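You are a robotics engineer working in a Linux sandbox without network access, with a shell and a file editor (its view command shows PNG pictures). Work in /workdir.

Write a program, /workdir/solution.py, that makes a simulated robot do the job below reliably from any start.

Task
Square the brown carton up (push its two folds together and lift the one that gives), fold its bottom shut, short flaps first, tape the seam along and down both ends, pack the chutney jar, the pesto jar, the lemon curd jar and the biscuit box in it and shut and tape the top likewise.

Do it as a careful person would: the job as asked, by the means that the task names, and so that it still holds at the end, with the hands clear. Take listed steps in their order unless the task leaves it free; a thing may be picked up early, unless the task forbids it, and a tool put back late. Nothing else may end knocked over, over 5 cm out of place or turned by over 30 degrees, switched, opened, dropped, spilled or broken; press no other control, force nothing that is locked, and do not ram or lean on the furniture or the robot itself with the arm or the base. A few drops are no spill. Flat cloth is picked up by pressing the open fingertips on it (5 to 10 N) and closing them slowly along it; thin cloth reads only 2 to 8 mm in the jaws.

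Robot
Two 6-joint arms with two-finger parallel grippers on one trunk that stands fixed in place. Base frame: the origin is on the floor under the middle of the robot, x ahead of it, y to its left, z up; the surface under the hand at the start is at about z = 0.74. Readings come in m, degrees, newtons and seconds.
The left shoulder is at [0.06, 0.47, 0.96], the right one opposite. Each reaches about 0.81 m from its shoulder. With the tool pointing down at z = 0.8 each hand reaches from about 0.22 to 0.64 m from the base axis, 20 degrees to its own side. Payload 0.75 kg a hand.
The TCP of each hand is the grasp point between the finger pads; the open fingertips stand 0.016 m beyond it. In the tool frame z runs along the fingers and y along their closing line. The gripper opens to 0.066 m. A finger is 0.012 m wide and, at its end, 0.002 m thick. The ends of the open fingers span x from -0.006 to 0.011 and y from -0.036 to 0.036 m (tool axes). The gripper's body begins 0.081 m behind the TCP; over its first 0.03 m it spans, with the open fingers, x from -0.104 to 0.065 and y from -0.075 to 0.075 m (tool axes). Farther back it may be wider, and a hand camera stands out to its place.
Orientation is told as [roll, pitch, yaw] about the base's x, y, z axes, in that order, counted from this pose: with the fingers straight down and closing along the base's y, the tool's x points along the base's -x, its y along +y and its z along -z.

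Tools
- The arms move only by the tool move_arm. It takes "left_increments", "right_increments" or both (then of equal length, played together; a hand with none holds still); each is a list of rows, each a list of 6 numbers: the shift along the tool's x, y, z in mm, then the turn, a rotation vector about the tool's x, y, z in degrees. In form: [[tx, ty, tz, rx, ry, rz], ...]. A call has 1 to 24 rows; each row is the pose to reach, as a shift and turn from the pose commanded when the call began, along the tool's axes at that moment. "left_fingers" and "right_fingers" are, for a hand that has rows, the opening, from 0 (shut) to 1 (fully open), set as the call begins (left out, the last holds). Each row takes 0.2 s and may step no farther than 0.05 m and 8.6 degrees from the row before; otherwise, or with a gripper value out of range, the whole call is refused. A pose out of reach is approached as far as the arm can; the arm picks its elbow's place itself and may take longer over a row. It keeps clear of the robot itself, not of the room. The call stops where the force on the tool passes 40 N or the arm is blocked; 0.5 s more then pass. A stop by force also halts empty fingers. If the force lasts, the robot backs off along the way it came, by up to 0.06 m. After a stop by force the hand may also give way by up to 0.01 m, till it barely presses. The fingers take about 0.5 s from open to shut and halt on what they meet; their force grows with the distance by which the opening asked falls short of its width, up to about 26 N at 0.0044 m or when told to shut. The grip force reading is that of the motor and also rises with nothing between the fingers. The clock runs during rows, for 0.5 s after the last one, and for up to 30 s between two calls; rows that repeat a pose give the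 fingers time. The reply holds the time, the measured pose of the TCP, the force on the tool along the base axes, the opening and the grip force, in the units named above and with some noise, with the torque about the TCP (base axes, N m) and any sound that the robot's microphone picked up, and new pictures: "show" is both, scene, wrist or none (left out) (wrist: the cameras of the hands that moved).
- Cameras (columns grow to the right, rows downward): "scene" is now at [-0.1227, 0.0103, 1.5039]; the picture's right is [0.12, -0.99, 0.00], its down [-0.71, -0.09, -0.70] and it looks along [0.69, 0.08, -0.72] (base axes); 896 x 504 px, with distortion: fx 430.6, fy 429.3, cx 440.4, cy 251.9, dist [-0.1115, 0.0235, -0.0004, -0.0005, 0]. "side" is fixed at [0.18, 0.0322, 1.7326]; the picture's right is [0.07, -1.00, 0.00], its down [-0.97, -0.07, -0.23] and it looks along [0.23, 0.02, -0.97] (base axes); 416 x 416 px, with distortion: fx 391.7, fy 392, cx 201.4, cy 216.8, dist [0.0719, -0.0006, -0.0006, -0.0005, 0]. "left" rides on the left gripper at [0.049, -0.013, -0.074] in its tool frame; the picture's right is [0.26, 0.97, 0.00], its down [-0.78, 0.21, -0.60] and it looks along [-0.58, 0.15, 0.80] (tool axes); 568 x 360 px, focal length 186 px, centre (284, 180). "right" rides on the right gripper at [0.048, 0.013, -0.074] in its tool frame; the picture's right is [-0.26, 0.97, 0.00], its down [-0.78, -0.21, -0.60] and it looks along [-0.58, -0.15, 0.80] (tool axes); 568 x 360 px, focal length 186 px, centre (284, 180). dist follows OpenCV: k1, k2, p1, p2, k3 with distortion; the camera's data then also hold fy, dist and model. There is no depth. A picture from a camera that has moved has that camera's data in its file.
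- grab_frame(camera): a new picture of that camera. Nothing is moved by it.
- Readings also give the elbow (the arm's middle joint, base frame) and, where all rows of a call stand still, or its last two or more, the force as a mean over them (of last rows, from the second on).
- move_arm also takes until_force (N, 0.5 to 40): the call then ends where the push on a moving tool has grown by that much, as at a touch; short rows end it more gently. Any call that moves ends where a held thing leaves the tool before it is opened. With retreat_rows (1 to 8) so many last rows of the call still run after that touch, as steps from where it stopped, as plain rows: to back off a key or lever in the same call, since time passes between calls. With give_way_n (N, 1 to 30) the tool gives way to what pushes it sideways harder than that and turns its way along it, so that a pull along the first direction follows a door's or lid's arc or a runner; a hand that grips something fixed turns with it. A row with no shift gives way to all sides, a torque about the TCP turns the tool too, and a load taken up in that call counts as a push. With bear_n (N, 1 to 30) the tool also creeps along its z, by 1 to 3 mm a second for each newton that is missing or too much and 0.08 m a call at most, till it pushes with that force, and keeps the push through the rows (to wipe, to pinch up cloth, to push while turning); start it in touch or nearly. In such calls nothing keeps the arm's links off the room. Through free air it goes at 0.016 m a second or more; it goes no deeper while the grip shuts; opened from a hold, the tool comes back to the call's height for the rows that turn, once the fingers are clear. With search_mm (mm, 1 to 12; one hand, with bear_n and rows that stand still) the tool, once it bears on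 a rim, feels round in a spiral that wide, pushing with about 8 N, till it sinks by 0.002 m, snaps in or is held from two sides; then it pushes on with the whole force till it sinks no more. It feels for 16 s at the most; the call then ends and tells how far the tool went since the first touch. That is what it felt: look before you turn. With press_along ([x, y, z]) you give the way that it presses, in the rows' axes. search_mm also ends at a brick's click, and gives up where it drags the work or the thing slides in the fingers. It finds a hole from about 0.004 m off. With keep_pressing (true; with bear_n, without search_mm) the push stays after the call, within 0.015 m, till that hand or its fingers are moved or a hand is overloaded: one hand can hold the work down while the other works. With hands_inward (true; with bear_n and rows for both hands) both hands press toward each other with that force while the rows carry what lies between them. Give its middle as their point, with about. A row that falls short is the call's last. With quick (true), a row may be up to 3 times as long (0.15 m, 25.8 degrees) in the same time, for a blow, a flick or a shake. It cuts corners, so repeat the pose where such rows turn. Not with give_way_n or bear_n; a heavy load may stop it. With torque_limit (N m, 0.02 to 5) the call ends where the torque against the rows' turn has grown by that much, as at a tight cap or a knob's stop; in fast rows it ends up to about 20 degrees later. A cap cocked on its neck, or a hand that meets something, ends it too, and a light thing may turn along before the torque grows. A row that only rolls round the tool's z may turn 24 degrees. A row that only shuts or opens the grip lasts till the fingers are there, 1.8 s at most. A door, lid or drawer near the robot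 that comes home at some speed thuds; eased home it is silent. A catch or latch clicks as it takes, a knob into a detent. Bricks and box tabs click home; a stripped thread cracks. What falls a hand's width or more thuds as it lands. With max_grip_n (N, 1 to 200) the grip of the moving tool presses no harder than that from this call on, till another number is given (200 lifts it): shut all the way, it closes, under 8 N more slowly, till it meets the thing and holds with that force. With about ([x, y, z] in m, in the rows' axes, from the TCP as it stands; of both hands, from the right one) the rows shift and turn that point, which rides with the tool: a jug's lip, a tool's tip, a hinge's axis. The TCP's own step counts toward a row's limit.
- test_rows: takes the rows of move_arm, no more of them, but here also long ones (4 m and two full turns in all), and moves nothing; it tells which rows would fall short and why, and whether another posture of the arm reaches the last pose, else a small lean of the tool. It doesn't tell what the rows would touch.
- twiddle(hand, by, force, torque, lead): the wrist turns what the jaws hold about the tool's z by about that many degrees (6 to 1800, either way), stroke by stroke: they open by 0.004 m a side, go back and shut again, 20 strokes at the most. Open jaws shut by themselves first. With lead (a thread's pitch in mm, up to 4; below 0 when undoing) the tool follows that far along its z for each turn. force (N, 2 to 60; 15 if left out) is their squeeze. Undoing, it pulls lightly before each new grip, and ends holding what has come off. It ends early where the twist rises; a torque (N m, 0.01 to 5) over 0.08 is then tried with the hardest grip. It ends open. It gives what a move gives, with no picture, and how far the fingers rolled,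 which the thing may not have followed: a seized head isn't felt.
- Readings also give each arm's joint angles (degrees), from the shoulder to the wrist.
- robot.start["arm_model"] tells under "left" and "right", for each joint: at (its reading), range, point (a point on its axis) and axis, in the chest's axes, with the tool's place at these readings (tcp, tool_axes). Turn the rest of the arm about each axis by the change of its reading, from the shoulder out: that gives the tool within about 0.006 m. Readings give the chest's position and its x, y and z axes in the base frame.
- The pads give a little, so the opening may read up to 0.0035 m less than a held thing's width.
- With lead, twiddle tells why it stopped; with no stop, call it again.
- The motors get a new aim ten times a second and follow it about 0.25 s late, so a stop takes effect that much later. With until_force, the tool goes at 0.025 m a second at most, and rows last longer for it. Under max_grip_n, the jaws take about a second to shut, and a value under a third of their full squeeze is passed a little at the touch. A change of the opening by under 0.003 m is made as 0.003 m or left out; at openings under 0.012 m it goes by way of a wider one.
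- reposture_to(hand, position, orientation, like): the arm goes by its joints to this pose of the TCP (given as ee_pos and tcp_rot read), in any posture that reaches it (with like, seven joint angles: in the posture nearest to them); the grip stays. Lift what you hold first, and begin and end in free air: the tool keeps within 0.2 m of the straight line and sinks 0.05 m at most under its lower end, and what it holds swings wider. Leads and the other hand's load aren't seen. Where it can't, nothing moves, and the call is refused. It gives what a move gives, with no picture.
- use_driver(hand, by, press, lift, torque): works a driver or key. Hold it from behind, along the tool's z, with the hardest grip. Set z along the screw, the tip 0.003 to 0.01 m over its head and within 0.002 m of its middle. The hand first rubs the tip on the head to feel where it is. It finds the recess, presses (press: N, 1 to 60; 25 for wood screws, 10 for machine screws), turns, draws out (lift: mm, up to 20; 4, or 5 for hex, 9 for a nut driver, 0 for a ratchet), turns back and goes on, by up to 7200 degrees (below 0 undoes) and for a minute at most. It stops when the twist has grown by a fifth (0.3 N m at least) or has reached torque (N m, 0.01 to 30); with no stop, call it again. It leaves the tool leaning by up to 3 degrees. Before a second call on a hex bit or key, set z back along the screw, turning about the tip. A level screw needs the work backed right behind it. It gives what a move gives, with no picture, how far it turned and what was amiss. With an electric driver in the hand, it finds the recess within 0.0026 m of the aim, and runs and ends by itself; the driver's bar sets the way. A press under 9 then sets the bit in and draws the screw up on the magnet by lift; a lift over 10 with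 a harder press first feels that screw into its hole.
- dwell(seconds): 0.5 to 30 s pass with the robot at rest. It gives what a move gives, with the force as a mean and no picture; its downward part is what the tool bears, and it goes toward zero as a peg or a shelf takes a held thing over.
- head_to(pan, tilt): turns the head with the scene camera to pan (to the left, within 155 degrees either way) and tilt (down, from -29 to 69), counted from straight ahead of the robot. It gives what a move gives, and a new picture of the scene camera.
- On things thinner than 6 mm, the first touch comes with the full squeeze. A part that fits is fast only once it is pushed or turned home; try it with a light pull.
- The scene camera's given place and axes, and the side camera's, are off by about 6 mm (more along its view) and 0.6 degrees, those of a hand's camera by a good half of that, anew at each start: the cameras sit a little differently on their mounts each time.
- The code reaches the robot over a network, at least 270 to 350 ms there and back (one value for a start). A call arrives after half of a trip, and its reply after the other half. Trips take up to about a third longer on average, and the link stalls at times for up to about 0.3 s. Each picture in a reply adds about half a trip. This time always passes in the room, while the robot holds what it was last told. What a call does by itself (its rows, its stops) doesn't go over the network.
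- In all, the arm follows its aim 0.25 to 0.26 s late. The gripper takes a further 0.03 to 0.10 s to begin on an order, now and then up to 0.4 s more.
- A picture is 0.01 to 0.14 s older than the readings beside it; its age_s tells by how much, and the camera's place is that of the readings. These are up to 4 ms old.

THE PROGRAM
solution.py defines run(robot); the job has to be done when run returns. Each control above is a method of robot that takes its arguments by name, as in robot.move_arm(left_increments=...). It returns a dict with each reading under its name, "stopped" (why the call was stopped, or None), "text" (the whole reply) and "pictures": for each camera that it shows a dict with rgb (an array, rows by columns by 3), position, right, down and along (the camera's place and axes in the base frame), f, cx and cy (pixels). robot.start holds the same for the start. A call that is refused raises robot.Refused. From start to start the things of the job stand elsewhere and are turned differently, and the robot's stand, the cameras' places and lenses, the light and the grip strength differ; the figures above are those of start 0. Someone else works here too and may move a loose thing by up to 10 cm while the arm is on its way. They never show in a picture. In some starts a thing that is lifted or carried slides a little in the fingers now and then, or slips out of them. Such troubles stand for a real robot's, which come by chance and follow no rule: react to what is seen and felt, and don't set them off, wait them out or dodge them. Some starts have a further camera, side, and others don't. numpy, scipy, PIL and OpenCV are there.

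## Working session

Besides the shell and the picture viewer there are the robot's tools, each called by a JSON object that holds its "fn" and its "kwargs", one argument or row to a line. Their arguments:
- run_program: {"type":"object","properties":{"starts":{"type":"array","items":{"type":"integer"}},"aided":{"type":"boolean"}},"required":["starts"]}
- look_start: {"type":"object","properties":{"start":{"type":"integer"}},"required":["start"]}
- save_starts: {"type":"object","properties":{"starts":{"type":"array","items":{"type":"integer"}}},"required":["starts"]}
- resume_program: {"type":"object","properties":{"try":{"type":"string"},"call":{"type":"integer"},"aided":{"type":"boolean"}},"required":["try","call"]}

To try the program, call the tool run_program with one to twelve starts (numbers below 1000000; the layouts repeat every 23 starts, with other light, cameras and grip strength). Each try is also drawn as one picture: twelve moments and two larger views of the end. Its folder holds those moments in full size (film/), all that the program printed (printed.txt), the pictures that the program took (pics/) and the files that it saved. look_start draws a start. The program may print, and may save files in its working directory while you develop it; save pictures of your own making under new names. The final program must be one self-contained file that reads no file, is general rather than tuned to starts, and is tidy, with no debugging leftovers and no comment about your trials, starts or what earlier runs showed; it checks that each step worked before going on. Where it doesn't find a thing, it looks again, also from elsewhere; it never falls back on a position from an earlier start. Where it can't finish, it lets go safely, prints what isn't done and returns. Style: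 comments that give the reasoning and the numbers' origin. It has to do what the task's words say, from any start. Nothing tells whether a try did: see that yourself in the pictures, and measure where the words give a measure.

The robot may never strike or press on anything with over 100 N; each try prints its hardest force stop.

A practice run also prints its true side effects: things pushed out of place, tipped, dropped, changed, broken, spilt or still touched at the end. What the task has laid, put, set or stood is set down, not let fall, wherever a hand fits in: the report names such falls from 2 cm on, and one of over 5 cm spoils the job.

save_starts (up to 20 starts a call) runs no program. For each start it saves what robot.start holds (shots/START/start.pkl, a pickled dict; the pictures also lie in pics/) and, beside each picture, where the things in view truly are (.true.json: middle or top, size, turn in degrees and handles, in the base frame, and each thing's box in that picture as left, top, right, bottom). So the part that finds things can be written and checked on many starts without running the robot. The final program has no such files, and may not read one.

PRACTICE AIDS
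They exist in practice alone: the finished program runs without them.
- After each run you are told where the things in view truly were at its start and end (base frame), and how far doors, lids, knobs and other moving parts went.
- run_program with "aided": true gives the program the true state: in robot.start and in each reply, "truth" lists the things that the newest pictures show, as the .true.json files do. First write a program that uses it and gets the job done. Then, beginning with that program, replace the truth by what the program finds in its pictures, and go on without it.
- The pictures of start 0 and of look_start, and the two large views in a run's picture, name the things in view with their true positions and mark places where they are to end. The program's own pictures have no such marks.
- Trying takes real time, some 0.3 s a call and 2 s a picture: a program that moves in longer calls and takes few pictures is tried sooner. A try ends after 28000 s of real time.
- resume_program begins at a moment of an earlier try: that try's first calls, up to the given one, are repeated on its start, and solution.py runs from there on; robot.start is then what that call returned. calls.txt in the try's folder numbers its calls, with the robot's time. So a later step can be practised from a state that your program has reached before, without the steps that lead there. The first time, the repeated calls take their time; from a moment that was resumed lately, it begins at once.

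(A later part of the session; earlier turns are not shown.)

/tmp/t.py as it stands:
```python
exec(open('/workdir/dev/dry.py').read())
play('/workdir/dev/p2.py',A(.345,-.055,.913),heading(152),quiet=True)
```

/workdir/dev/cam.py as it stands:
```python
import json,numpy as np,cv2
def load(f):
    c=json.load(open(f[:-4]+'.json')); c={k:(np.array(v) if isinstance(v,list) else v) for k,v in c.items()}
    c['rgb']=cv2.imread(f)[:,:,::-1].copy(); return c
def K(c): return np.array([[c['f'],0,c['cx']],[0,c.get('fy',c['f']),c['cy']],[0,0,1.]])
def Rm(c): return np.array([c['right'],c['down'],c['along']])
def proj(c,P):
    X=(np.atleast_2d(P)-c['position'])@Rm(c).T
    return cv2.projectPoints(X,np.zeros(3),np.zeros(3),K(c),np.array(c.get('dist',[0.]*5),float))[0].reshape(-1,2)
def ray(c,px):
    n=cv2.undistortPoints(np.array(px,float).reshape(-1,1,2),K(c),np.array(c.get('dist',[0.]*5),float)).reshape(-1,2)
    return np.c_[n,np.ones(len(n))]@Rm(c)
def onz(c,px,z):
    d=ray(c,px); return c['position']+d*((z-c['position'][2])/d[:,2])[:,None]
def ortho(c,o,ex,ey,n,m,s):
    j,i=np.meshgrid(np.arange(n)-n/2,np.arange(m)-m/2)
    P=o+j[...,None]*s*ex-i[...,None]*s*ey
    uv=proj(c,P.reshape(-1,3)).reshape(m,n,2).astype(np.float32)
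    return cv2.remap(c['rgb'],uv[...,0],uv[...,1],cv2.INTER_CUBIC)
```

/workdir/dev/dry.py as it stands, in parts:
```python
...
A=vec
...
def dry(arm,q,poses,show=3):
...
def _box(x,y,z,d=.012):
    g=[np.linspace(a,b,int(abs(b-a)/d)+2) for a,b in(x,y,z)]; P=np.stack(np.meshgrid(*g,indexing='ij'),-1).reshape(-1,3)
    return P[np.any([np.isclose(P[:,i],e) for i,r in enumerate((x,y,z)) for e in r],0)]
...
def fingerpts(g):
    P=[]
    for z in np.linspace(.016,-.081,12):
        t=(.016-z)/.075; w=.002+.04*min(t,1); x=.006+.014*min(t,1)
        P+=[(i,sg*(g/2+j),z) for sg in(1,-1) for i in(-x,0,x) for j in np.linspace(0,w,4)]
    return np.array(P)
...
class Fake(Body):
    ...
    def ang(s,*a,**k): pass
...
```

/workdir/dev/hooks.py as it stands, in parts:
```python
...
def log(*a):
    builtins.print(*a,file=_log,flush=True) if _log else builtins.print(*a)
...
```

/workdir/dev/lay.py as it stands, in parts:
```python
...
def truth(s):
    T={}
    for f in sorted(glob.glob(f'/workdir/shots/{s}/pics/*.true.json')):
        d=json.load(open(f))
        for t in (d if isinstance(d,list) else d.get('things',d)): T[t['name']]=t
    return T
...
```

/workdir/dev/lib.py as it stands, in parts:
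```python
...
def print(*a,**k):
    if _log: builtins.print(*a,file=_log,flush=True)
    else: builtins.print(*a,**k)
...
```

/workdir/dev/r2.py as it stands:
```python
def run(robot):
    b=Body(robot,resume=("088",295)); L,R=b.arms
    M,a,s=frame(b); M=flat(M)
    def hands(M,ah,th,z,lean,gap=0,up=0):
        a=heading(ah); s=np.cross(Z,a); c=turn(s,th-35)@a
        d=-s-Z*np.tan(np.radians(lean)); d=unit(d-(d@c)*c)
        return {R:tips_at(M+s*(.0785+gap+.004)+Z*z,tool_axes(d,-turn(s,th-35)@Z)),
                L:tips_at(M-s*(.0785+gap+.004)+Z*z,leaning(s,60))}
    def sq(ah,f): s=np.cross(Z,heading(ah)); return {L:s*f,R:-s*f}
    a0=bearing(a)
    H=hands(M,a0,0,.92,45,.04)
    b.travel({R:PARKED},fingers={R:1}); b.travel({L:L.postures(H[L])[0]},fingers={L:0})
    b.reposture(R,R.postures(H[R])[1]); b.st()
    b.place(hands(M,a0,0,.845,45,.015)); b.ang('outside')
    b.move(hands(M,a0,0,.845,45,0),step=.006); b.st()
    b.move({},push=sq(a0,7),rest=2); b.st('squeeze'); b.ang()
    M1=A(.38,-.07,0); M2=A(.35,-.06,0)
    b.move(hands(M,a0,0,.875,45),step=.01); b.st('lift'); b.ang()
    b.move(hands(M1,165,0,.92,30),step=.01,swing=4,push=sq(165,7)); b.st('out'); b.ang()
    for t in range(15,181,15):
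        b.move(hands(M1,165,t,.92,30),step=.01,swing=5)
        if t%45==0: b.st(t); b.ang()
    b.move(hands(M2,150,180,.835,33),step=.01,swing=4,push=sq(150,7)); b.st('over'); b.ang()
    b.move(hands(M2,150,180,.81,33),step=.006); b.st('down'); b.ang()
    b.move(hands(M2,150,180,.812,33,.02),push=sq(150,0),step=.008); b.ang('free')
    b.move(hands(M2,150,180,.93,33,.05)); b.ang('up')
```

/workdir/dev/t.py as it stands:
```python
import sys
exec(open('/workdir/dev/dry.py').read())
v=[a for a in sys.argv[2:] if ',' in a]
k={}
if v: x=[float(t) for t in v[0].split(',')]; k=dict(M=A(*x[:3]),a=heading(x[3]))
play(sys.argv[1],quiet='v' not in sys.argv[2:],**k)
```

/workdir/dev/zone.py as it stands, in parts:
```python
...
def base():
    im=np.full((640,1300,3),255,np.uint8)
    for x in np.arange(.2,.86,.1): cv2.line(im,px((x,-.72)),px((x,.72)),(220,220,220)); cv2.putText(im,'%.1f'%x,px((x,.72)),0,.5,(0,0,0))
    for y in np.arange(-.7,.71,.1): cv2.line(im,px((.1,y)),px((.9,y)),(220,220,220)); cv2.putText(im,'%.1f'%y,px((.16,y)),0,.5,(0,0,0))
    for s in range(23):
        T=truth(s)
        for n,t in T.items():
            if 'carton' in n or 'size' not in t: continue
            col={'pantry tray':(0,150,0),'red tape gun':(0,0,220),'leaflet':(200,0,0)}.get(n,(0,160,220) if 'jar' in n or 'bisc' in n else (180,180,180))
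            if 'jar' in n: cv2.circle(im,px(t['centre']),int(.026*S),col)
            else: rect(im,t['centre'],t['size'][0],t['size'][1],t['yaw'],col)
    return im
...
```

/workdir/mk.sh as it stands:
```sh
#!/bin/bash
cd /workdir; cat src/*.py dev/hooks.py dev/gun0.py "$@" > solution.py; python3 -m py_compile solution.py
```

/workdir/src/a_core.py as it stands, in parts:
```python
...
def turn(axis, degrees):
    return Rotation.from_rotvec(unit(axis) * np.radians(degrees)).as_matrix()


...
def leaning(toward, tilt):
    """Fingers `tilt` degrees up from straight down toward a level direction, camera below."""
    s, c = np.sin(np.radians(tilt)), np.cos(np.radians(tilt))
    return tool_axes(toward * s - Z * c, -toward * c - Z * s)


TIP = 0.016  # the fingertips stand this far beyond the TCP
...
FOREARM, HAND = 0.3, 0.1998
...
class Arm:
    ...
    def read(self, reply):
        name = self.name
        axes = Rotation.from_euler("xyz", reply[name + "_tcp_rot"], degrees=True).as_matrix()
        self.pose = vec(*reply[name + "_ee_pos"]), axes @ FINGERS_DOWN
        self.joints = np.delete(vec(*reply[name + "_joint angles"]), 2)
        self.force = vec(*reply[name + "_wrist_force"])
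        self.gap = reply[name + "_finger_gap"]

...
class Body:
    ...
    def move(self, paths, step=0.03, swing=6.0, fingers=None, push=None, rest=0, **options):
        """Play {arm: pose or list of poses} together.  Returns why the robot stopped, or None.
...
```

```bash
cd /workdir && cat > /tmp/f.py <<'E'
import sys; sys.path.insert(0,'dev')
from lay import *
S=500
tiles=[]
for s in range(23):
    T=truth(s); t=T['pantry tray']
    its=sorted([(round(float(np.hypot(v['centre'][0]-.06,v['centre'][1]-.47)),2),n[0],v['centre'][:2],v['yaw']) for n,v in T.items() if 'jar' in n or 'biscuit' in n])
    print(s,'tray',t['centre'][:2],t['yaw'],' '.join('%s%.2f'%(n,d) for d,n,_,_ in its),'bis',[(y) for d,n,c,y in its if n=='b'])
    im=np.full((260,300,3),255,np.uint8); px=lambda p:(int(170-p[1]*400),int(320-p[0]*400))
    def rect(c,a,b,yaw,col):
        u=np.array([np.cos(np.radians(yaw)),np.sin(np.radians(yaw))]); v=np.array([-u[1],u[0]])
        cv2.polylines(im,[np.array([px(np.array(c[:2])+u*i*a/2+v*j*b/2) for i,j in((1,1),(1,-1),(-1,-1),(-1,1))])],1,col)
    for n,v in T.items():
        if 'carton' in n or 'size' not in v: continue
        rect(v['centre'],*v['size'][:2],v['yaw'],(0,0,255) if 'biscuit' in n else (0,140,0))
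    rect((.335,-.06),.207,.157,150,(30,90,160)); cv2.circle(im,px((.06,.47)),int(.585*400),(200,0,0)); cv2.circle(im,px((.06,-.47)),int(.585*400),(200,0,200)); cv2.line(im,px((.2,1)),px((.2,-1)),(0,0,0))
    cv2.putText(im,str(s),(3,15),0,.5,(0,0,0)); tiles.append(im)
tiles.append(tiles[0]*0+255)
cv2.imwrite('v/m.png',np.vstack([np.hstack(tiles[i*6:i*6+6]) for i in range(4)]))
print(T['biscuit box'],T['pesto jar'],[n for n in T if 'carton' not in n])
E
python3 /tmp/f.py
```

```text
0 tray [0.558, 0.212] 81.0 b0.46 l0.53 p0.61 c0.68 bis [81.0]
1 tray [0.599, 0.192] -69.0 c0.53 p0.58 l0.63 b0.69 bis [-69.0]
2 tray [0.514, 0.193] -73.0 c0.46 p0.50 l0.55 b0.61 bis [-73.0]
3 tray [0.426, 0.099] 63.0 b0.42 l0.49 p0.57 c0.64 bis [63.0]
4 tray [0.419, 0.179] 88.0 b0.38 l0.44 p0.50 c0.57 bis [88.0]
5 tray [0.525, 0.246] 106.0 b0.44 l0.49 p0.55 c0.62 bis [106.0]
6 tray [0.562, 0.142] -94.0 c0.49 p0.56 l0.63 b0.70 bis [-94.0]Traceback (most recent call last):
  File "/tmp/f.py", line 6, in <module>
    T=truth(s); t=T['pantry tray']
                  ~^^^^^^^^^^^^^^^
KeyError: 'pantry tray'
```

View /workdir/v/m.png

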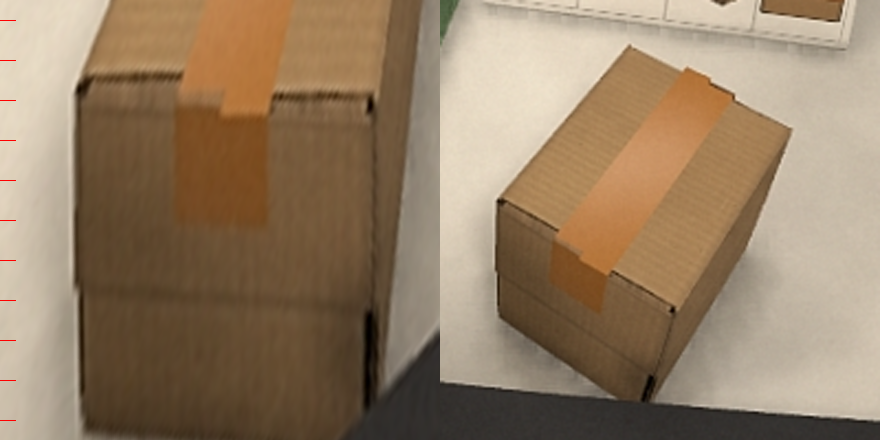

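```bash
cd /workdir && sed -i "s/t=T\['pantry tray'\]/t=T.get('pantry tray',dict(centre=[0,0],yaw=0))/" /tmp/f.py && python3 /tmp/f.py | tail -17
```

```text
7 tray [0, 0] 0 c0.52 p0.58 l0.64 b0.71 bis [-82.0]
8 tray [0, 0] 0 c0.43 p0.48 l0.53 b0.60 bis [-77.0]
9 tray [0.517, 0.12] -84.0 c0.49 p0.54 l0.60 b0.66 bis [-84.0]
10 tray [0.546, 0.093] -85.0 c0.53 p0.58 l0.64 b0.70 bis [-85.0]
11 tray [0.412, 0.1] 57.0 b0.40 l0.48 p0.56 c0.64 bis [57.0]
12 tray [0.489, 0.2] 91.0 b0.42 l0.48 p0.55 c0.62 bis [91.0]
13 tray [0.482, 0.188] 109.0 b0.45 l0.49 p0.54 c0.59 bis [109.0]
14 tray [0.479, 0.145] -99.0 c0.42 p0.49 l0.56 b0.63 bis [-99.0]
15 tray [0.546, 0.162] -89.0 c0.47 p0.54 l0.60 b0.67 bis [-89.0]
16 tray [0.535, 0.139] 86.0 b0.49 l0.55 p0.62 c0.69 bis [86.0]
17 tray [0.481, 0.149] -107.0 c0.41 p0.48 l0.56 b0.64 bis [-107.0]
18 tray [0, 0] 0 b0.45 l0.52 p0.60 c0.68 bis [65.0]
19 tray [0, 0] 0 b0.45 l0.53 p0.61 c0.68 bis [69.0]
20 tray [0.482, 0.176] 105.0 b0.45 l0.49 p0.55 c0.61 bis [105.0]
21 tray [0.459, 0.201] 86.0 b0.39 l0.45 p0.52 c0.60 bis [86.0]
22 tray [0.524, 0.131] -87.0 c0.48 p0.54 l0.60 b0.67 bis [-87.0]
{'name': 'biscuit box', 'centre': [0.636, 0.136, 0.774], 'size': [0.045, 0.085, 0.06], 'yaw': -87.0, 'tilt': 0, 'foot_top_z': [0.744, 0.804], 'box': [165, 108, 205, 153]} {'name': 'pesto jar', 'centre': [0.476, 0.128, 0.778], 'size': [0.052, 0.052, 0.069], 'yaw': -86.0, 'tilt': 0, 'foot_top_z': [0.744, 0.813], 'box': [120, 153, 146, 184]} ['chutney jar', 'pesto jar', 'lemon curd jar', 'biscuit box', 'pantry tray']
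```

View /workdir/v/m.png

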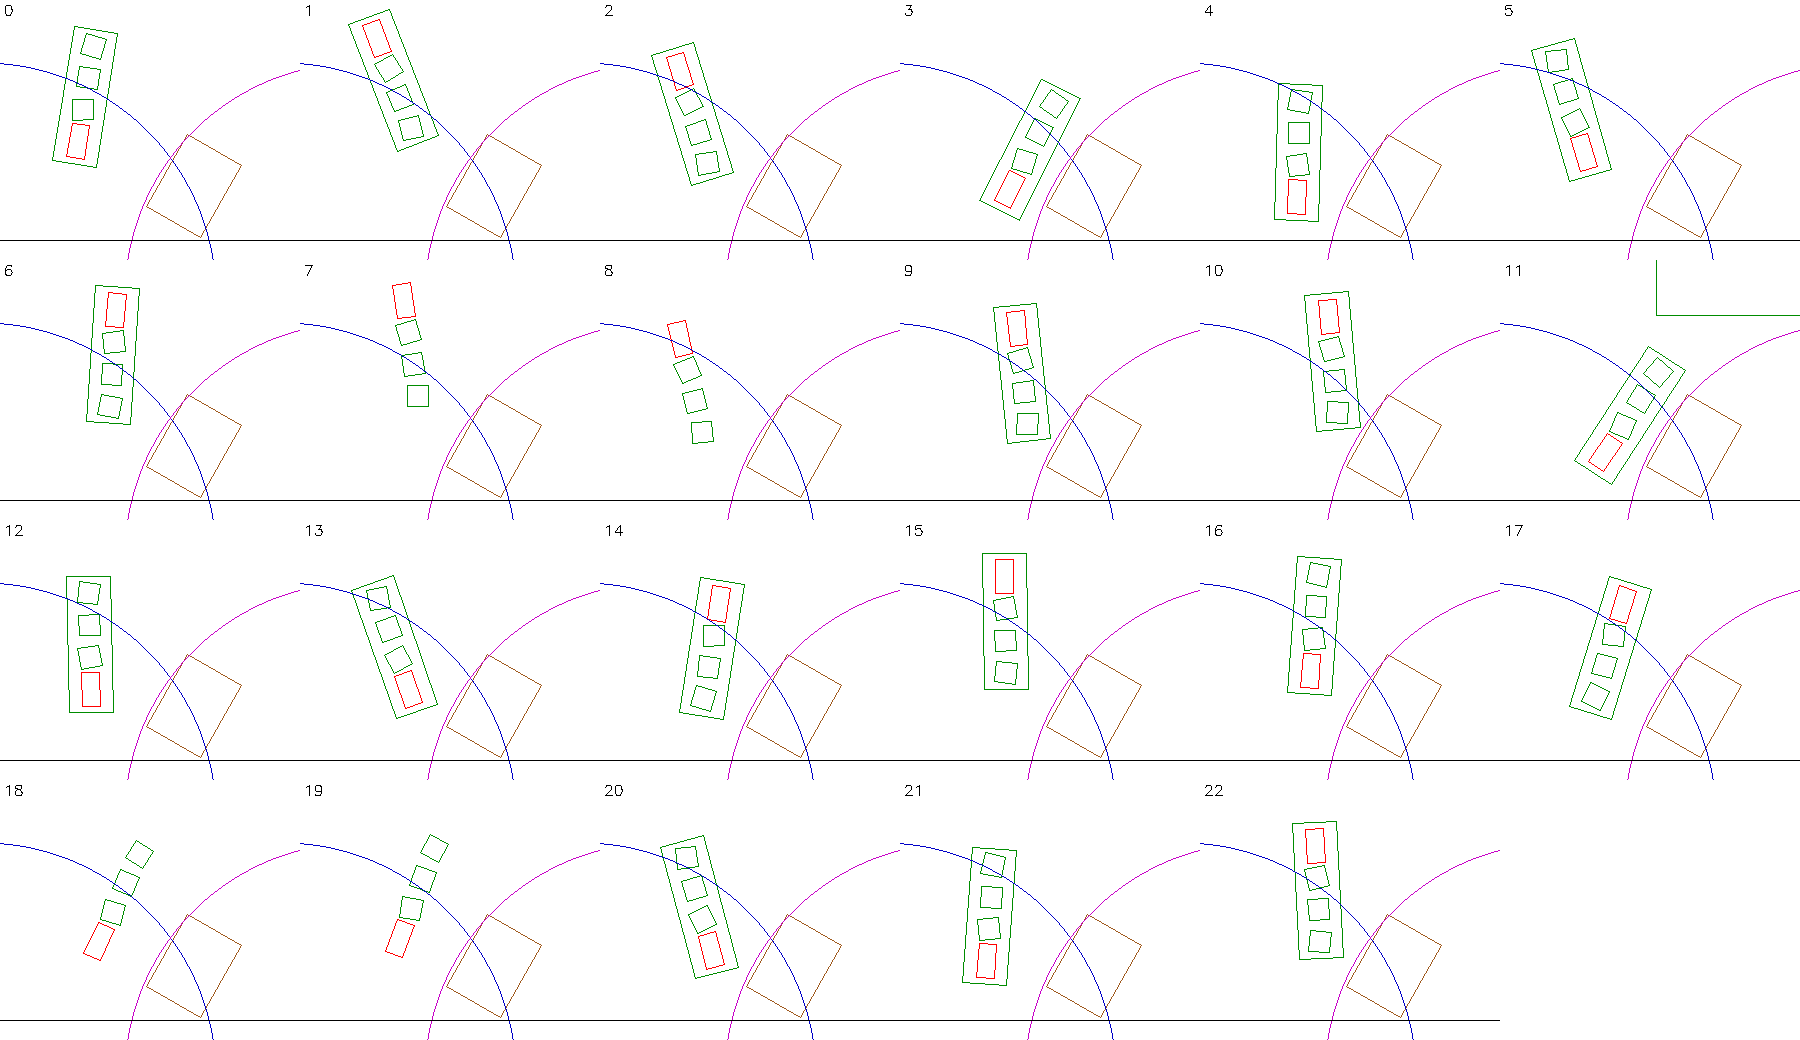

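```bash
cd /workdir && cat > /tmp/f.py <<'E'
import sys,pickle,glob; sys.path.insert(0,'dev')
from cam import *
exec(open('/workdir/dev/dry.py').read())
from PIL import Image
ims=[]
def draw(f,pose,arm,gap):
    c=load(f); p,Rm_=pose
    uv=proj(c,p-Rm_[:,2]*.05)[0]; k=6; h=75
    x0,y0=int(uv[0]-h),int(uv[1]-h)
    im=np.array(Image.fromarray(c['rgb']).crop((x0,y0,x0+2*h,y0+2*h)).resize((2*h*k//1,2*h*k//1),Image.BICUBIC))
    im=(255*(im/255.)**.55).astype(np.uint8)
    for P,col in ((fingerpts(gap),(255,0,0)),):
        for u in proj(c,p+P@Rm_.T): cv2.circle(im,(int((u[0]-x0+.5)*k),int((u[1]-y0+.5)*k)),1,col,-1)
    ims.append(im)
st=pickle.load(open('shots/0/start.pkl','rb'))
L.read(st); draw('shots/0/pics/000_scene.png',L.pose,L,.066)
H=pickle.load(open('runs/088_start0/hist.pkl','rb')); st=pickle.loads(H[283])
fs=sorted(glob.glob('runs/088_start0/pics/*scene.png'))
draw([f for f in fs if '336_' in f][0],st['left']['pose'],L,.066)
cv2.imwrite('v/m.png',np.hstack(ims)[:,:,::-1])
E
ls shots/0/pics; python3 /tmp/f.py
```

```text
000_left.json
000_left.png
000_left.true.json
000_right.json
000_right.png
000_right.true.json
000_scene.json
000_scene.png
000_scene.true.json
000_side.json
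000_side.png
000_side.true.json
```

View /workdir/v/m.png

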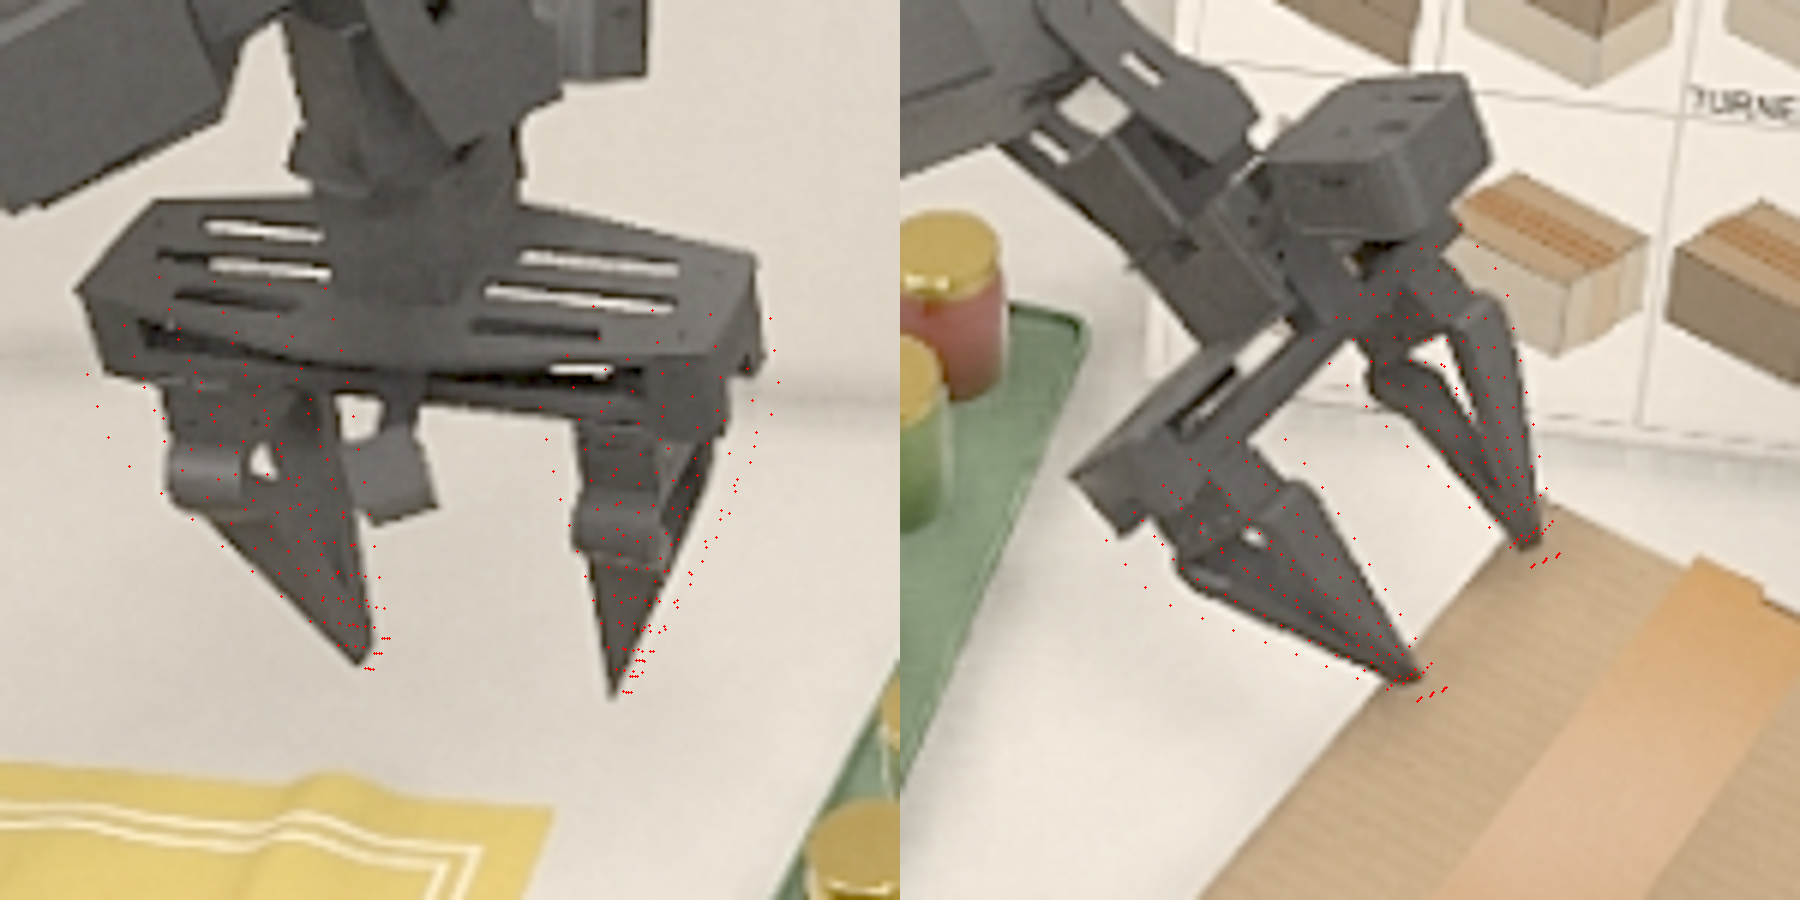

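```bash
cd /workdir && cat > dev/pack.py <<'E'
import sys
exec(open('/workdir/dev/dry.py').read())
from dev_box import *
E
cat > dev/pack.py <<'E'
import sys
exec(open('/workdir/dev/dry.py').read())
from scipy.optimize import minimize
FLOOR=.747; TOP=.841
def fing(g):
    P=[]
    for h in np.arange(0,.1,.006):
        w=min(.002+.47*h,.031); x=min(.006+.2*h,.02)
        P+=[(i,sg*(g/2+w),.016-h) for sg in(1,-1) for i in(-x,x)]
    return np.array(P)
BODY=np.vstack([_box((-.022,.022),(-.075,.075),(-.111,-.081),.015),_box((-.104,-.04),(-.022,.022),(-.13,-.085),.015),_box((.033,.065),(-.029,.003),(-.09,-.058),.016)])
def sbox(P,c,ax,h):
    d=np.abs((P-c)@ax)-h; return np.linalg.norm(np.maximum(d,0),axis=1)+np.minimum(d.max(1),0)
def walls(P,gam):
    """clearance to walls and flaps; everything below them is solid (the hand comes from above)"""
    o=[]
    for out,half,wid,g in ((X,.096,.075,gam[0]),(-X,.096,.075,gam[1]),(-Y,.071,.1,gam[2]),(Y,.071,.1,gam[3])):
        u=P@out-half; z=P[:,2]-TOP; v=np.abs(P@np.cross(Z,out))-wid
        s,c=np.sin(np.radians(g)),np.cos(np.radians(g))
        t=np.clip(u*s+z*c,0,.074); df=np.hypot(u-t*s,z-t*c); dw=np.hypot(u,z-np.minimum(z,0))
        d=np.minimum(df,dw); under=(u>0)&(u*c-z*s>0)&(z<.074*c)&(u<.074*s+.004)
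        d=np.where(under,-np.minimum(d,.074*c-z),d)
        o.append(np.where(v>0,np.hypot(np.maximum(d,0),v),d).min())
    return min(o)
def item_pts(kind):
    if kind=='j': return np.array([(.026*np.cos(t),.026*np.sin(t),z) for t in np.linspace(0,6.283,16,endpoint=False) for z in(0,.035,.069)])
    return _box((-.0425,.0425),(-.0225,.0225),(0,.06),.02)
IT={k:item_pts(k) for k in 'jb'}; HT={'j':.069,'b':.06}; WD={'j':.052,'b':.045}
def sitem(P,kind,x):
    c=A(x[0],x[1],FLOOR+HT[kind]/2)
    if kind=='b': return sbox(P,c,turn(Z,x[2]),A(.0425,.0225,.03)).min()
    d=np.c_[np.hypot(*(P-c)[:,:2].T)-.026,np.abs(P[:,2]-c[2])-.0345]; return (np.linalg.norm(np.maximum(d,0),axis=1)+np.minimum(d.max(1),0)).min()
def slot(kind,x,depth=.018):
    """x = a,s,yaw of camera side,tilt(camera down +),roll"""
    Ri=turn(Z,x[2])@turn(X,x[4]); o=A(x[0],x[1],FLOOR+WD[kind]/2*abs(np.sin(np.radians(x[4]))))
    ax=Ri@leaning(-X,x[3]); tip=o+Ri@Z*(HT[kind]-depth)
    return (tip-ax[:,2]*TIP,ax),o+IT[kind]@Ri.T
def terms(kinds,xs,gam,M,ah):
    T=[]; W=turn(Z,ah)
    for i,(k,x) in enumerate(zip(kinds,xs)):
        (p,ax),I=slot(k,x); F=p+fing(WD[k]+.004)@ax.T; B=p+BODY@ax.T
        wr=M+W@(p-ax[:,2]*HAND)
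        t=dict(fw=walls(F,gam)+.004,bw=walls(B,gam)-.002,iw=min(.094-np.abs(I[:,0]).max(),.069-np.abs(I[:,1]).max()),reach=.598-np.linalg.norm(wr-L.shoulder),fi=1,ii=1,bi=1)
        for k2,x2 in zip(kinds[:i],xs[:i]):
            t['fi']=min(t['fi'],sitem(F,k2,x2)+.004); t['bi']=min(t['bi'],sitem(B,k2,x2)); t['ii']=min(t['ii'],sitem(I[I[:,2]<FLOOR+.055],k2,x2)-.002)
        T.append(t)
    return T
SC=A(.01,.01,10,10,10)
def opt(kinds,x0,gam,M=A(.335,-.06,0),ah=150,rmax=12,tmin=None):
    def cons(v):
        xs=v[:-1].reshape(4,5)*SC; return np.array([c for t in terms(kinds,xs,gam,M,ah) for c in t.values()])*1000-v[-1]
    v0=np.r_[(np.array(x0)/SC).ravel(),0]
    bd=[b for i in range(4) for b in [(-7,7),(-5,5),(None,None),((tmin or [-15]*4)[i]/10,4),(-rmax/10,rmax/10)]]+[(None,None)]
    r=minimize(lambda v:-v[-1]+.01*np.sum((v[:-1].reshape(4,5)[:,4])**2),v0,constraints=dict(type='ineq',fun=cons),bounds=bd,method='SLSQP',options=dict(maxiter=60,eps=.02))
    xs=r.x[:-1].reshape(4,5)*SC; return cons(np.r_[r.x[:-1],0]).min(),xs
def show(kinds,xs,gam,M=A(.335,-.06,0),ah=150):
    for k,x,t in zip(kinds,xs,terms(kinds,xs,gam,M,ah)): print('   ',k,(x[:2]*1000).round(0),x[2:].round(0),{n:round(v*1000) for n,v in t.items() if v<.03})
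if __name__=='__main__':
    from multiprocessing import Pool
    NL,NR,FL,FR=(.036,-.035),(.036,.035),(-.036,-.035),(-.036,.035)
    def job(a):
        kinds,gam,seed=a; rg=np.random.default_rng(seed); pos=[[NL,NR,FL,FR][i] for i in rg.permutation(4)]
        x0=[(*p,(rg.choice([0,-90,-45]) if k=='j' else rg.choice([0,0,-90])),15,0) for p,k in zip(pos,kinds)]
        try: return opt(kinds,x0,gam)
        except Exception as e: return -99,None
    import os; print(os.cpu_count())
    for gam in ((25,25,25,25),(45,50,50,50)):
      for kinds in ('bjjj','jjjb'):
        with Pool() as P: res=sorted(P.map(job,[(kinds,gam,s) for s in range(24)]),key=lambda r:-r[0])
        print(gam,kinds,[round(r[0],1) for r in res[:8]])
        for r in res[:2]: show(kinds,r[1],gam); print()
E
time OMP_NUM_THREADS=1 timeout 550 python3 dev/pack.py
```

```text
2
(25, 25, 25, 25) bjjj [np.float64(11.6), np.float64(11.5), np.float64(10.9), np.float64(9.7), np.float64(8.9), np.float64(7.3), np.float64(6.0), np.float64(3.4)]
    b [ 29. -31.] [  1.  -1. -10.] {'fw': 12, 'bw': 12, 'iw': 14, 'reach': 12}
    j [-57. -22.] [-33.  13. -11.] {'fw': 15, 'bw': 12, 'iw': 12, 'reach': 12, 'fi': 26, 'ii': 12}
    j [53. 31.] [-89.  17.   9.] {'fw': 12, 'bw': 12, 'iw': 12, 'reach': 28, 'fi': 28, 'ii': 12}
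    j [-20.  31.] [-88.  21.  -1.] {'fw': 27, 'bw': 14, 'iw': 12, 'reach': 12, 'fi': 12, 'ii': 12}

    b [-28.  34.] [ 1. 11. 12.] {'fw': 12, 'bw': 12, 'iw': 12, 'reach': 20}
    j [-34. -32.] [-52.   2. -12.] {'fw': 16, 'bw': 12, 'iw': 12, 'reach': 12, 'fi': 12, 'ii': 12}
    j [ 32. -31.] [-41.  -9.  -6.] {'fw': 12, 'bw': 12, 'iw': 13, 'reach': 12, 'fi': 17, 'ii': 12}
    j [54. 32.] [-144.   24.   -4.] {'fw': 12, 'bw': 12, 'iw': 12, 'reach': 12, 'fi': 12, 'ii': 12, 'bi': 25}

(25, 25, 25, 25) jjjb [np.float64(9.5), np.float64(8.7), np.float64(8.5), np.float64(8.1), np.float64(6.6), np.float64(5.7), np.float64(5.5), np.float64(5.2)]
    j [-59. -28.] [-34.  12. -12.] {'fw': 12, 'bw': 10, 'iw': 10, 'reach': 11}
    j [-22.  34.] [-101.   16.   -6.] {'bw': 13, 'iw': 10, 'reach': 10, 'ii': 18}
    j [59. 34.] [-371.  -11.   12.] {'fw': 9, 'bw': 9, 'iw': 9, 'reach': 10, 'ii': 26}
    b [ 21. -33.] [ 1. -1. -9.] {'fw': 9, 'bw': 10, 'iw': 13, 'reach': 9, 'fi': 10, 'ii': 9}

    j [59. 32.] [-10. -12.  12.] {'fw': 11, 'bw': 10, 'iw': 9, 'reach': 9}
    j [-59. -34.] [-43.   9. -12.] {'fw': 9, 'bw': 9, 'iw': 9, 'reach': 9}
    j [ 39. -34.] [ 21.  -1. -10.] {'fw': 9, 'bw': 13, 'iw': 9, 'reach': 9, 'fi': 10, 'ii': 11}
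    b [-24.  15.] [-30.  28.  -5.] {'fw': 13, 'bw': 9, 'iw': 9, 'fi': 9, 'ii': 9, 'bi': 9}

(45, 50, 50, 50) bjjj [np.float64(12.8), np.float64(12.5), np.float64(12.4), np.float64(12.2), np.float64(11.8), np.float64(11.2), np.float64(10.7), np.float64(10.4)]
    b [ 30. -33.] [ -0.  -1. -11.] {'fw': 13, 'bw': 13, 'iw': 14, 'reach': 13}
    j [-56. -25.] [-34.  12. -10.] {'fw': 13, 'bw': 22, 'iw': 13, 'reach': 13, 'fi': 23, 'ii': 13}
    j [55. 30.] [-90.  13.  10.] {'fw': 13, 'bw': 26, 'iw': 13, 'reach': 16, 'fi': 30, 'ii': 13}
    j [-19.  30.] [-89.  21.  -2.] {'fw': 28, 'bw': 13, 'iw': 13, 'reach': 13, 'fi': 13, 'ii': 13}

    b [ 32. -33.] [ -1.  -2. -11.] {'fw': 13, 'bw': 13, 'iw': 13, 'reach': 13}
    j [-56. -30.] [-45.   9. -12.] {'fw': 13, 'bw': 18, 'iw': 13, 'reach': 13, 'fi': 13, 'ii': 13}
    j [47. 31.] [-57.   1.   5.] {'fw': 13, 'bw': 15, 'iw': 13, 'reach': 13, 'fi': 16, 'ii': 13}
    j [-31.  31.] [-79.  23.  -0.] {'fw': 20, 'bw': 13, 'iw': 13, 'reach': 13, 'fi': 13, 'ii': 13}

(45, 50, 50, 50) jjjb [np.float64(10.0), np.float64(9.7), np.float64(9.4), np.float64(9.2), np.float64(9.1), np.float64(9.0), np.float64(8.9), np.float64(8.9)]
    j [-58.  34.] [ 0. 18. 12.] {'fw': 12, 'bw': 23, 'iw': 10, 'reach': 17}
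    j [51. 33.] [-55.   4.  12.] {'fw': 18, 'bw': 25, 'iw': 10, 'reach': 15}
    j [ 55. -33.] [56. -1. -8.] {'fw': 10, 'bw': 13, 'iw': 10, 'reach': 24, 'fi': 22, 'ii': 10}
    b [-26. -35.] [  2.  22. -12.] {'fw': 10, 'bw': 13, 'iw': 10, 'fi': 10, 'ii': 10, 'bi': 14}

    j [-58.  33.] [-53.  35.  -0.] {'fw': 10, 'bw': 10, 'iw': 10}
    j [ 56. -28.] [-34. -14.  -4.] {'fw': 10, 'bw': 16, 'iw': 10, 'reach': 10}
    j [33. 33.] [-83.   3.   0.] {'fw': 13, 'bw': 13, 'iw': 10, 'reach': 14, 'fi': 28, 'ii': 11}
    b [-25. -34.] [  3.  21. -11.] {'fw': 10, 'bw': 16, 'iw': 10, 'fi': 10, 'ii': 10, 'bi': 17}

real	3m40.702s
user	7m15.812s
sys	0m0.169s
```

```bash
cd /workdir
python3 - <<'E'
s=open('/workdir/dev/r2.py').read()
s=s[:s.index("    b.move(hands(M2,150,180,.835")]+'''    b.move(hands(M1,165,180,.835,33),step=.01,swing=4); b.st('over'); b.ang()
    b.move(hands(M1,165,180,.81,33),step=.006); b.st('down'); b.ang()
    b.move(hands(M1,165,180,.812,33,.02),push=sq(165,0),step=.008); b.ang('free')
    b.move(hands(M1,165,180,.96,33,.04)); b.ang('up')
'''
open('/workdir/dev/r2.py','w').write(s)
E
UP=.006 python3 dev/t.py dev/r2.py; ./mk.sh dev/r2.py
```

```text
(no output)
```

{"fn": "resume_program", "kwargs": {
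  "try": "088_start0",
  "call": 295,
  "aided": true
}}

```text
start 0: the program ran to its end; ended at 488 s after 32 calls; force stops 1, the hardest at 40 N; side effects: carton back is still touched; carton front bottom is still touched; picture: runs/089_start0/film.png
truly, at the start (base frame, m): brown carton middle [0.358, 0.006, 0.742], turned -72.0 degrees; chutney jar middle [0.684, 0.192, 0.778], turned 73.0 degrees; brown carton inside top [0.316, -0.008, 0.818], turned -72.0 degrees; pesto jar middle [0.605, 0.204, 0.778], turned 82.0 degrees; lemon curd jar middle [0.526, 0.217, 0.778], turned 91.0 degrees; biscuit box middle [0.447, 0.229, 0.774], turned 81.0 degrees; brown carton back bottom flap middle [0.319, -0.164, 0.751], turned to 0.0 degrees (shut 90.0, open 0.0); brown carton back wall middle [0.404, -0.137, 0.751], turned to 178.0 degrees (shut 90.0, open 0.0); brown carton front bottom flap middle [0.274, -0.021, 0.742], turned to 0.0 degrees (shut 90.0, open 0.0); brown carton left bottom flap middle [0.27, 0.004, 0.748], turned to 0.0 degrees (shut 90.0, open 0.0); brown carton left wall middle [0.351, 0.03, 0.748], turned to 2.0 degrees (shut 90.0, open 0.0); brown carton back top flap middle [0.488, -0.11, 0.751], turned to 0.0 degrees (shut 90.0, open 0.0); brown carton front top flap middle [0.443, 0.033, 0.742], turned to 0.0 degrees (shut 90.0, open 0.0); brown carton left top flap middle [0.432, 0.055, 0.748], turned to 0.0 degrees (shut 90.0, open 0.0); pantry tray middle [0.558, 0.212, 0.746], turned 81.0 degrees
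truly, at the end (base frame, m): brown carton middle [0.343, 0.032, 0.866], turned 163.0 degrees; chutney jar middle [0.684, 0.192, 0.778], turned 73.0 degrees; brown carton inside top [0.32, -0.041, 0.911], turned 163.0 degrees; pesto jar middle [0.605, 0.204, 0.778], turned 82.0 degrees; lemon curd jar middle [0.526, 0.217, 0.778], turned 91.0 degrees; biscuit box middle [0.447, 0.229, 0.774], turned 81.0 degrees; brown carton back wall middle [0.292, -0.113, 0.866], turned to 92.4 degrees (shut 90.0, open 0.0); brown carton left bottom flap middle [0.378, -0.058, 0.913], turned to 89.7 degrees (shut 90.0, open 0.0); brown carton front bottom flap middle [0.332, -0.005, 0.918], turned to 89.3 degrees (shut 90.0, open 0.0); brown carton left wall middle [0.414, -0.071, 0.866], turned to 87.6 degrees (shut 90.0, open 0.0); brown carton back bottom flap middle [0.303, -0.077, 0.917], turned to 90.0 degrees (shut 90.0, open 0.0); brown carton back top flap middle [0.292, -0.113, 0.778], turned to 0.2 degrees (shut 90.0, open 0.0); brown carton left top flap middle [0.415, -0.071, 0.782], turned to -1.1 degrees (shut 90.0, open 0.0); brown carton right bottom flap middle [0.256, -0.023, 0.913], turned to 89.7 degrees (shut 90.0, open 0.0); brown carton front top flap middle [0.343, 0.032, 0.778], turned to 0.5 degrees (shut 90.0, open 0.0); brown carton right wall middle [0.22, -0.01, 0.866], turned to 87.6 degrees (shut 90.0, open 0.0)
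truly, parts that move: brown carton back bottom flap turns from 90 (shut) to 0 (open) degrees: 0 at the start, 0 to 90.3 on the way, 90 at the end; brown carton back wall turns from 90 (shut) to 0 (open) degrees: 178 at the start, 92.4 to 178 on the way, 92.4 at the end; brown carton front bottom flap turns from 90 (shut) to 0 (open) degrees: 0 at the start, 0 to 89.3 on the way, 89.3 at the end; brown carton left bottom flap turns from 90 (shut) to 0 (open) degrees: 0 at the start, 0 to 90 on the way, 89.7 at the end; brown carton left wall turns from 90 (shut) to 0 (open) degrees: 2 at the start, 2 to 87.6 on the way, 87.6 at the end; brown carton back top flap turns from 90 (shut) to 0 (open) degrees: 0 at the start, -4.4 to 1.6 on the way, 0.2 at the end; brown carton front top flap turns from 90 (shut) to 0 (open) degrees: 0 at the start, 0 to 2.2 on the way, 0.5 at the end; brown carton left top flap turns from 90 (shut) to 0 (open) degrees: 0 at the start, -1.1 to 0 on the way, -1.1 at the end
```

```bash
cd /workdir && ./L && python3 dev/mont.py last scene 1.0 4 330,130,780,460 -12:
```

```text
/workdir/runs/089_start0/ 06:02
 #299 l tip[0.396 0.045 0.919] lag[-1.  0.  1.] F[-6.  3.  1.] g0.0000 r tip[ 0.278 -0.167  0.924] lag[-3. -1. -4.] F[1. 2. 0.] g0.0659
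outside #302 baB=90 frB=89 leB=90 lw=88 riB=90 | c [0.375, 0.004, 0.866] 151.0 90 
 #303 l tip[0.379 0.008 0.846] lag[-3.  2. -1.] F[-4.  4.  2.] g0.0000 r tip[ 0.295 -0.133  0.846] lag[-0. -1. -0.] F[-4. -3.  2.] g0.0659
squeeze #304 l tip[0.376 0.003 0.847] lag[-0.  6. -2.] F[3. 4. 2.] g0.0000 r tip[ 0.298 -0.132  0.846] lag[-3. -2. -1.] F[-5. -7.  1.] g0.0659
 #305 baB=90 frB=89 leB=90 lw=88 riB=90 | c [0.369, 0.006, 0.87] 153.0 91 
lift #306 l tip[0.372 0.004 0.876] lag[ 3.  6. -1.] F[ 2.  3. -5.] g0.0000 r tip[ 0.297 -0.132  0.876] lag[-3. -2. -1.] F[-2. -5. -6.] g0.0659
 #307 baB=90 frB=89 leB=90 lw=88 riB=90 | c [0.369, 0.005, 0.87] 153.0 91 
out #308 l tip[0.397 0.005 0.922] lag[ 5.  5. -1.] F[10. -1. -3.] g0.0000 r tip[ 0.358 -0.148  0.921] lag[ 0. -1. -1.] F[-5. -5.  1.] g0.0659
 #309 baB=90 frB=89 leB=90 lw=88 riB=90 | c [0.337, 0.02, 0.875] 168.0 93 
45 #312 l tip[0.396 0.004 0.923] lag[ 6.  6. -3.] F[ 8. -1. -3.] g0.0000 r tip[ 0.356 -0.143  0.927] lag[ 3. -6. -7.] F[ 2. -2.  2.] g0.0659
 #313 baB=90 frB=89 leB=90 riB=90 | c [0.339, 0.02, 0.866] 169.0 90 
90 #316 l tip[0.392 0.001 0.925] lag[ 9.  8. -5.] F[ 6. -2. -2.] g0.0000 r tip[ 0.352 -0.142  0.923] lag[ 6. -7. -3.] F[-1. -1.  5.] g0.0659
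 #317 baB=90 frB=89 leB=90 riB=90 | c [0.343, 0.031, 0.866] 156.0 90 
135 #320 l tip[ 0.387 -0.003  0.926] lag[14. 12. -6.] F[ 4. -3. -2.] g0.0000 r tip[ 0.356 -0.143  0.921] lag[ 2. -6. -1.] F[-4. -2.  2.] g0.0659
 #321 baB=90 frB=89 leB=90 riB=90 | c [0.343, 0.03, 0.866] 161.0 90 
180 #324 l tip[ 0.387 -0.003  0.927] lag[14. 13. -7.] F[ 3. -2. -2.] g0.0000 r tip[ 0.357 -0.142  0.923] lag[ 2. -7. -3.] F[ 1.  0. -6.] g0.0659
 #325 baB=90 frB=89 leB=90 riB=90 | c [0.343, 0.032, 0.866] 163.0 90 
STOPPED 326 stopped in row 9 (left hand): the force on the tool passed its limit at 40 N (the readings are from after the 
stop #327 baB=90 frB=89 leB=90 riB=90 | c [0.343, 0.032, 0.866] 163.0 90 
/workdir/runs/089_start0 10 (1800, 990)
```

View /workdir/v/m.png

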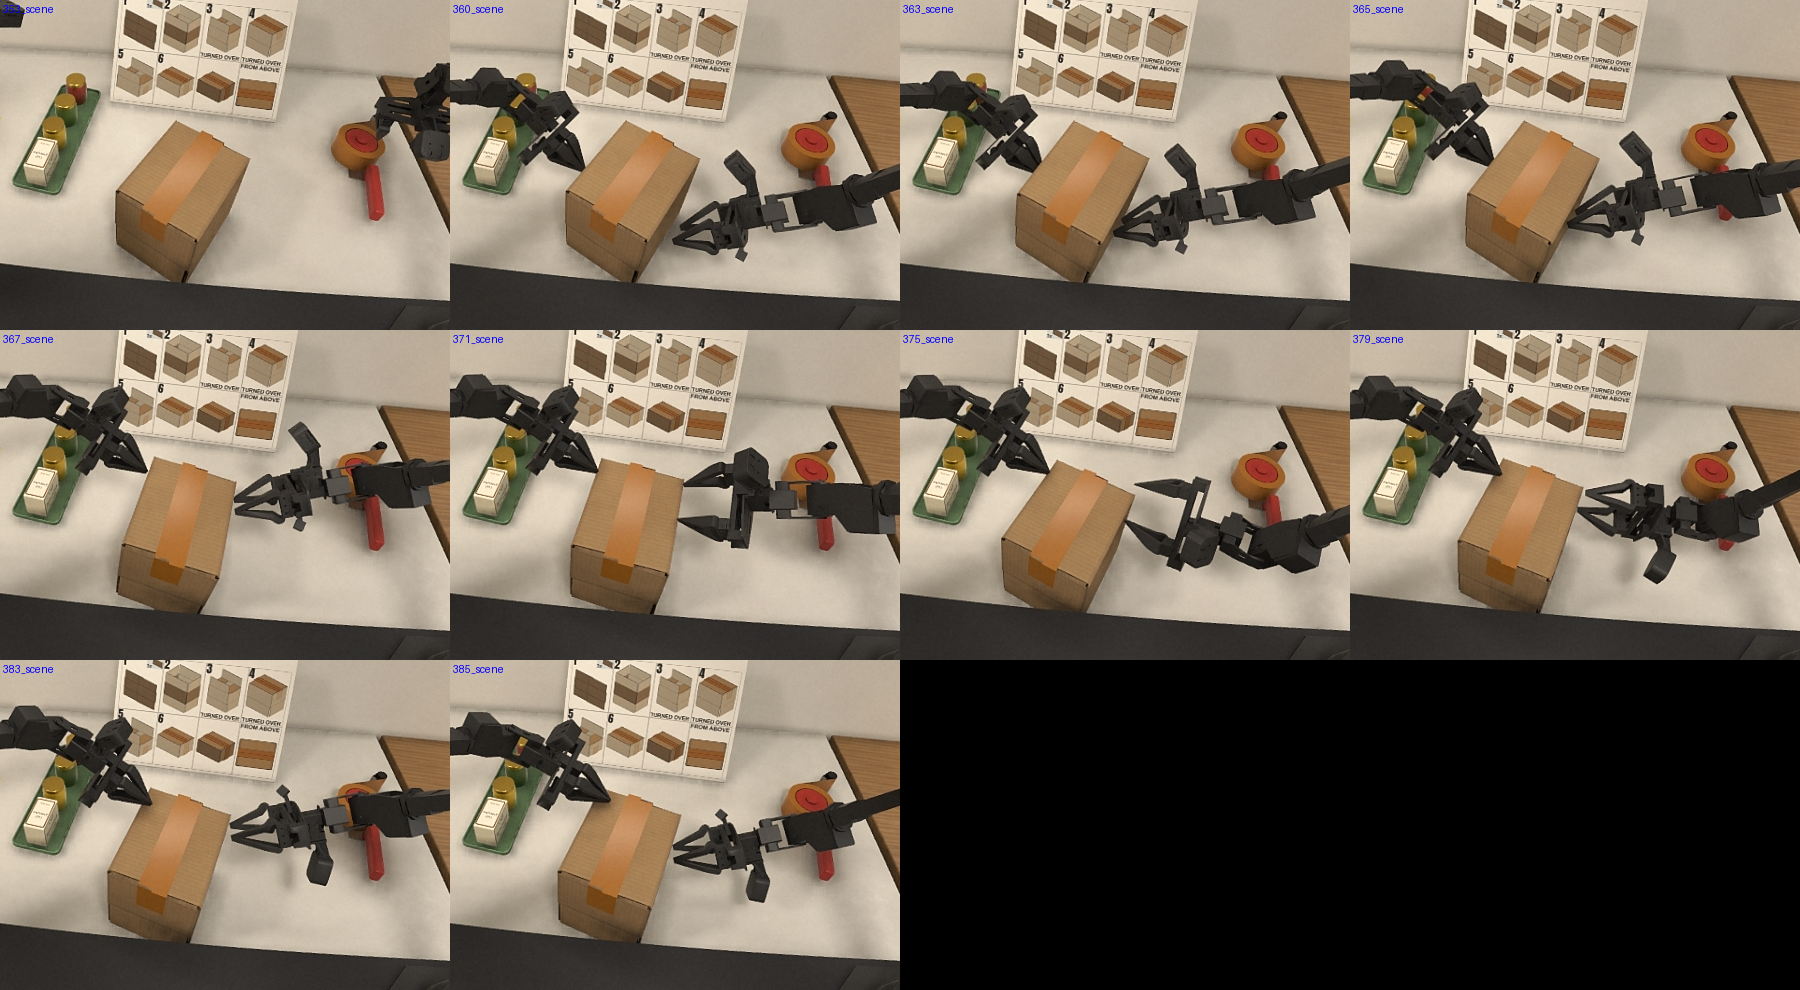

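```bash
cd /workdir && python3 - <<'E'
s=open('/workdir/dev/r2.py').read()
s=s[:s.index("    H=hands(M,a0,0,.92")].replace('"088",295','"089",303')+'''    for gap in (-.004,-.008,-.012):
        b.move(hands(M,a0,0,.845,45,gap),step=.006,push=sq(a0,7),rest=2); b.st('squeeze %g'%gap); b.ang()
        b.move(hands(M,a0,0,.865,45,gap),step=.01); b.st('lift'); b.ang()
        log([ (n[13:],t['centre']) for n,t in b.T.items() if t['at']==b.n and n.endswith('wall')])
        b.move(hands(M,a0,0,.845,45,gap),step=.01)
'''
open('/workdir/dev/r3.py','w').write(s)
E
./mk.sh dev/r3.py
```

```text
(no output)
```

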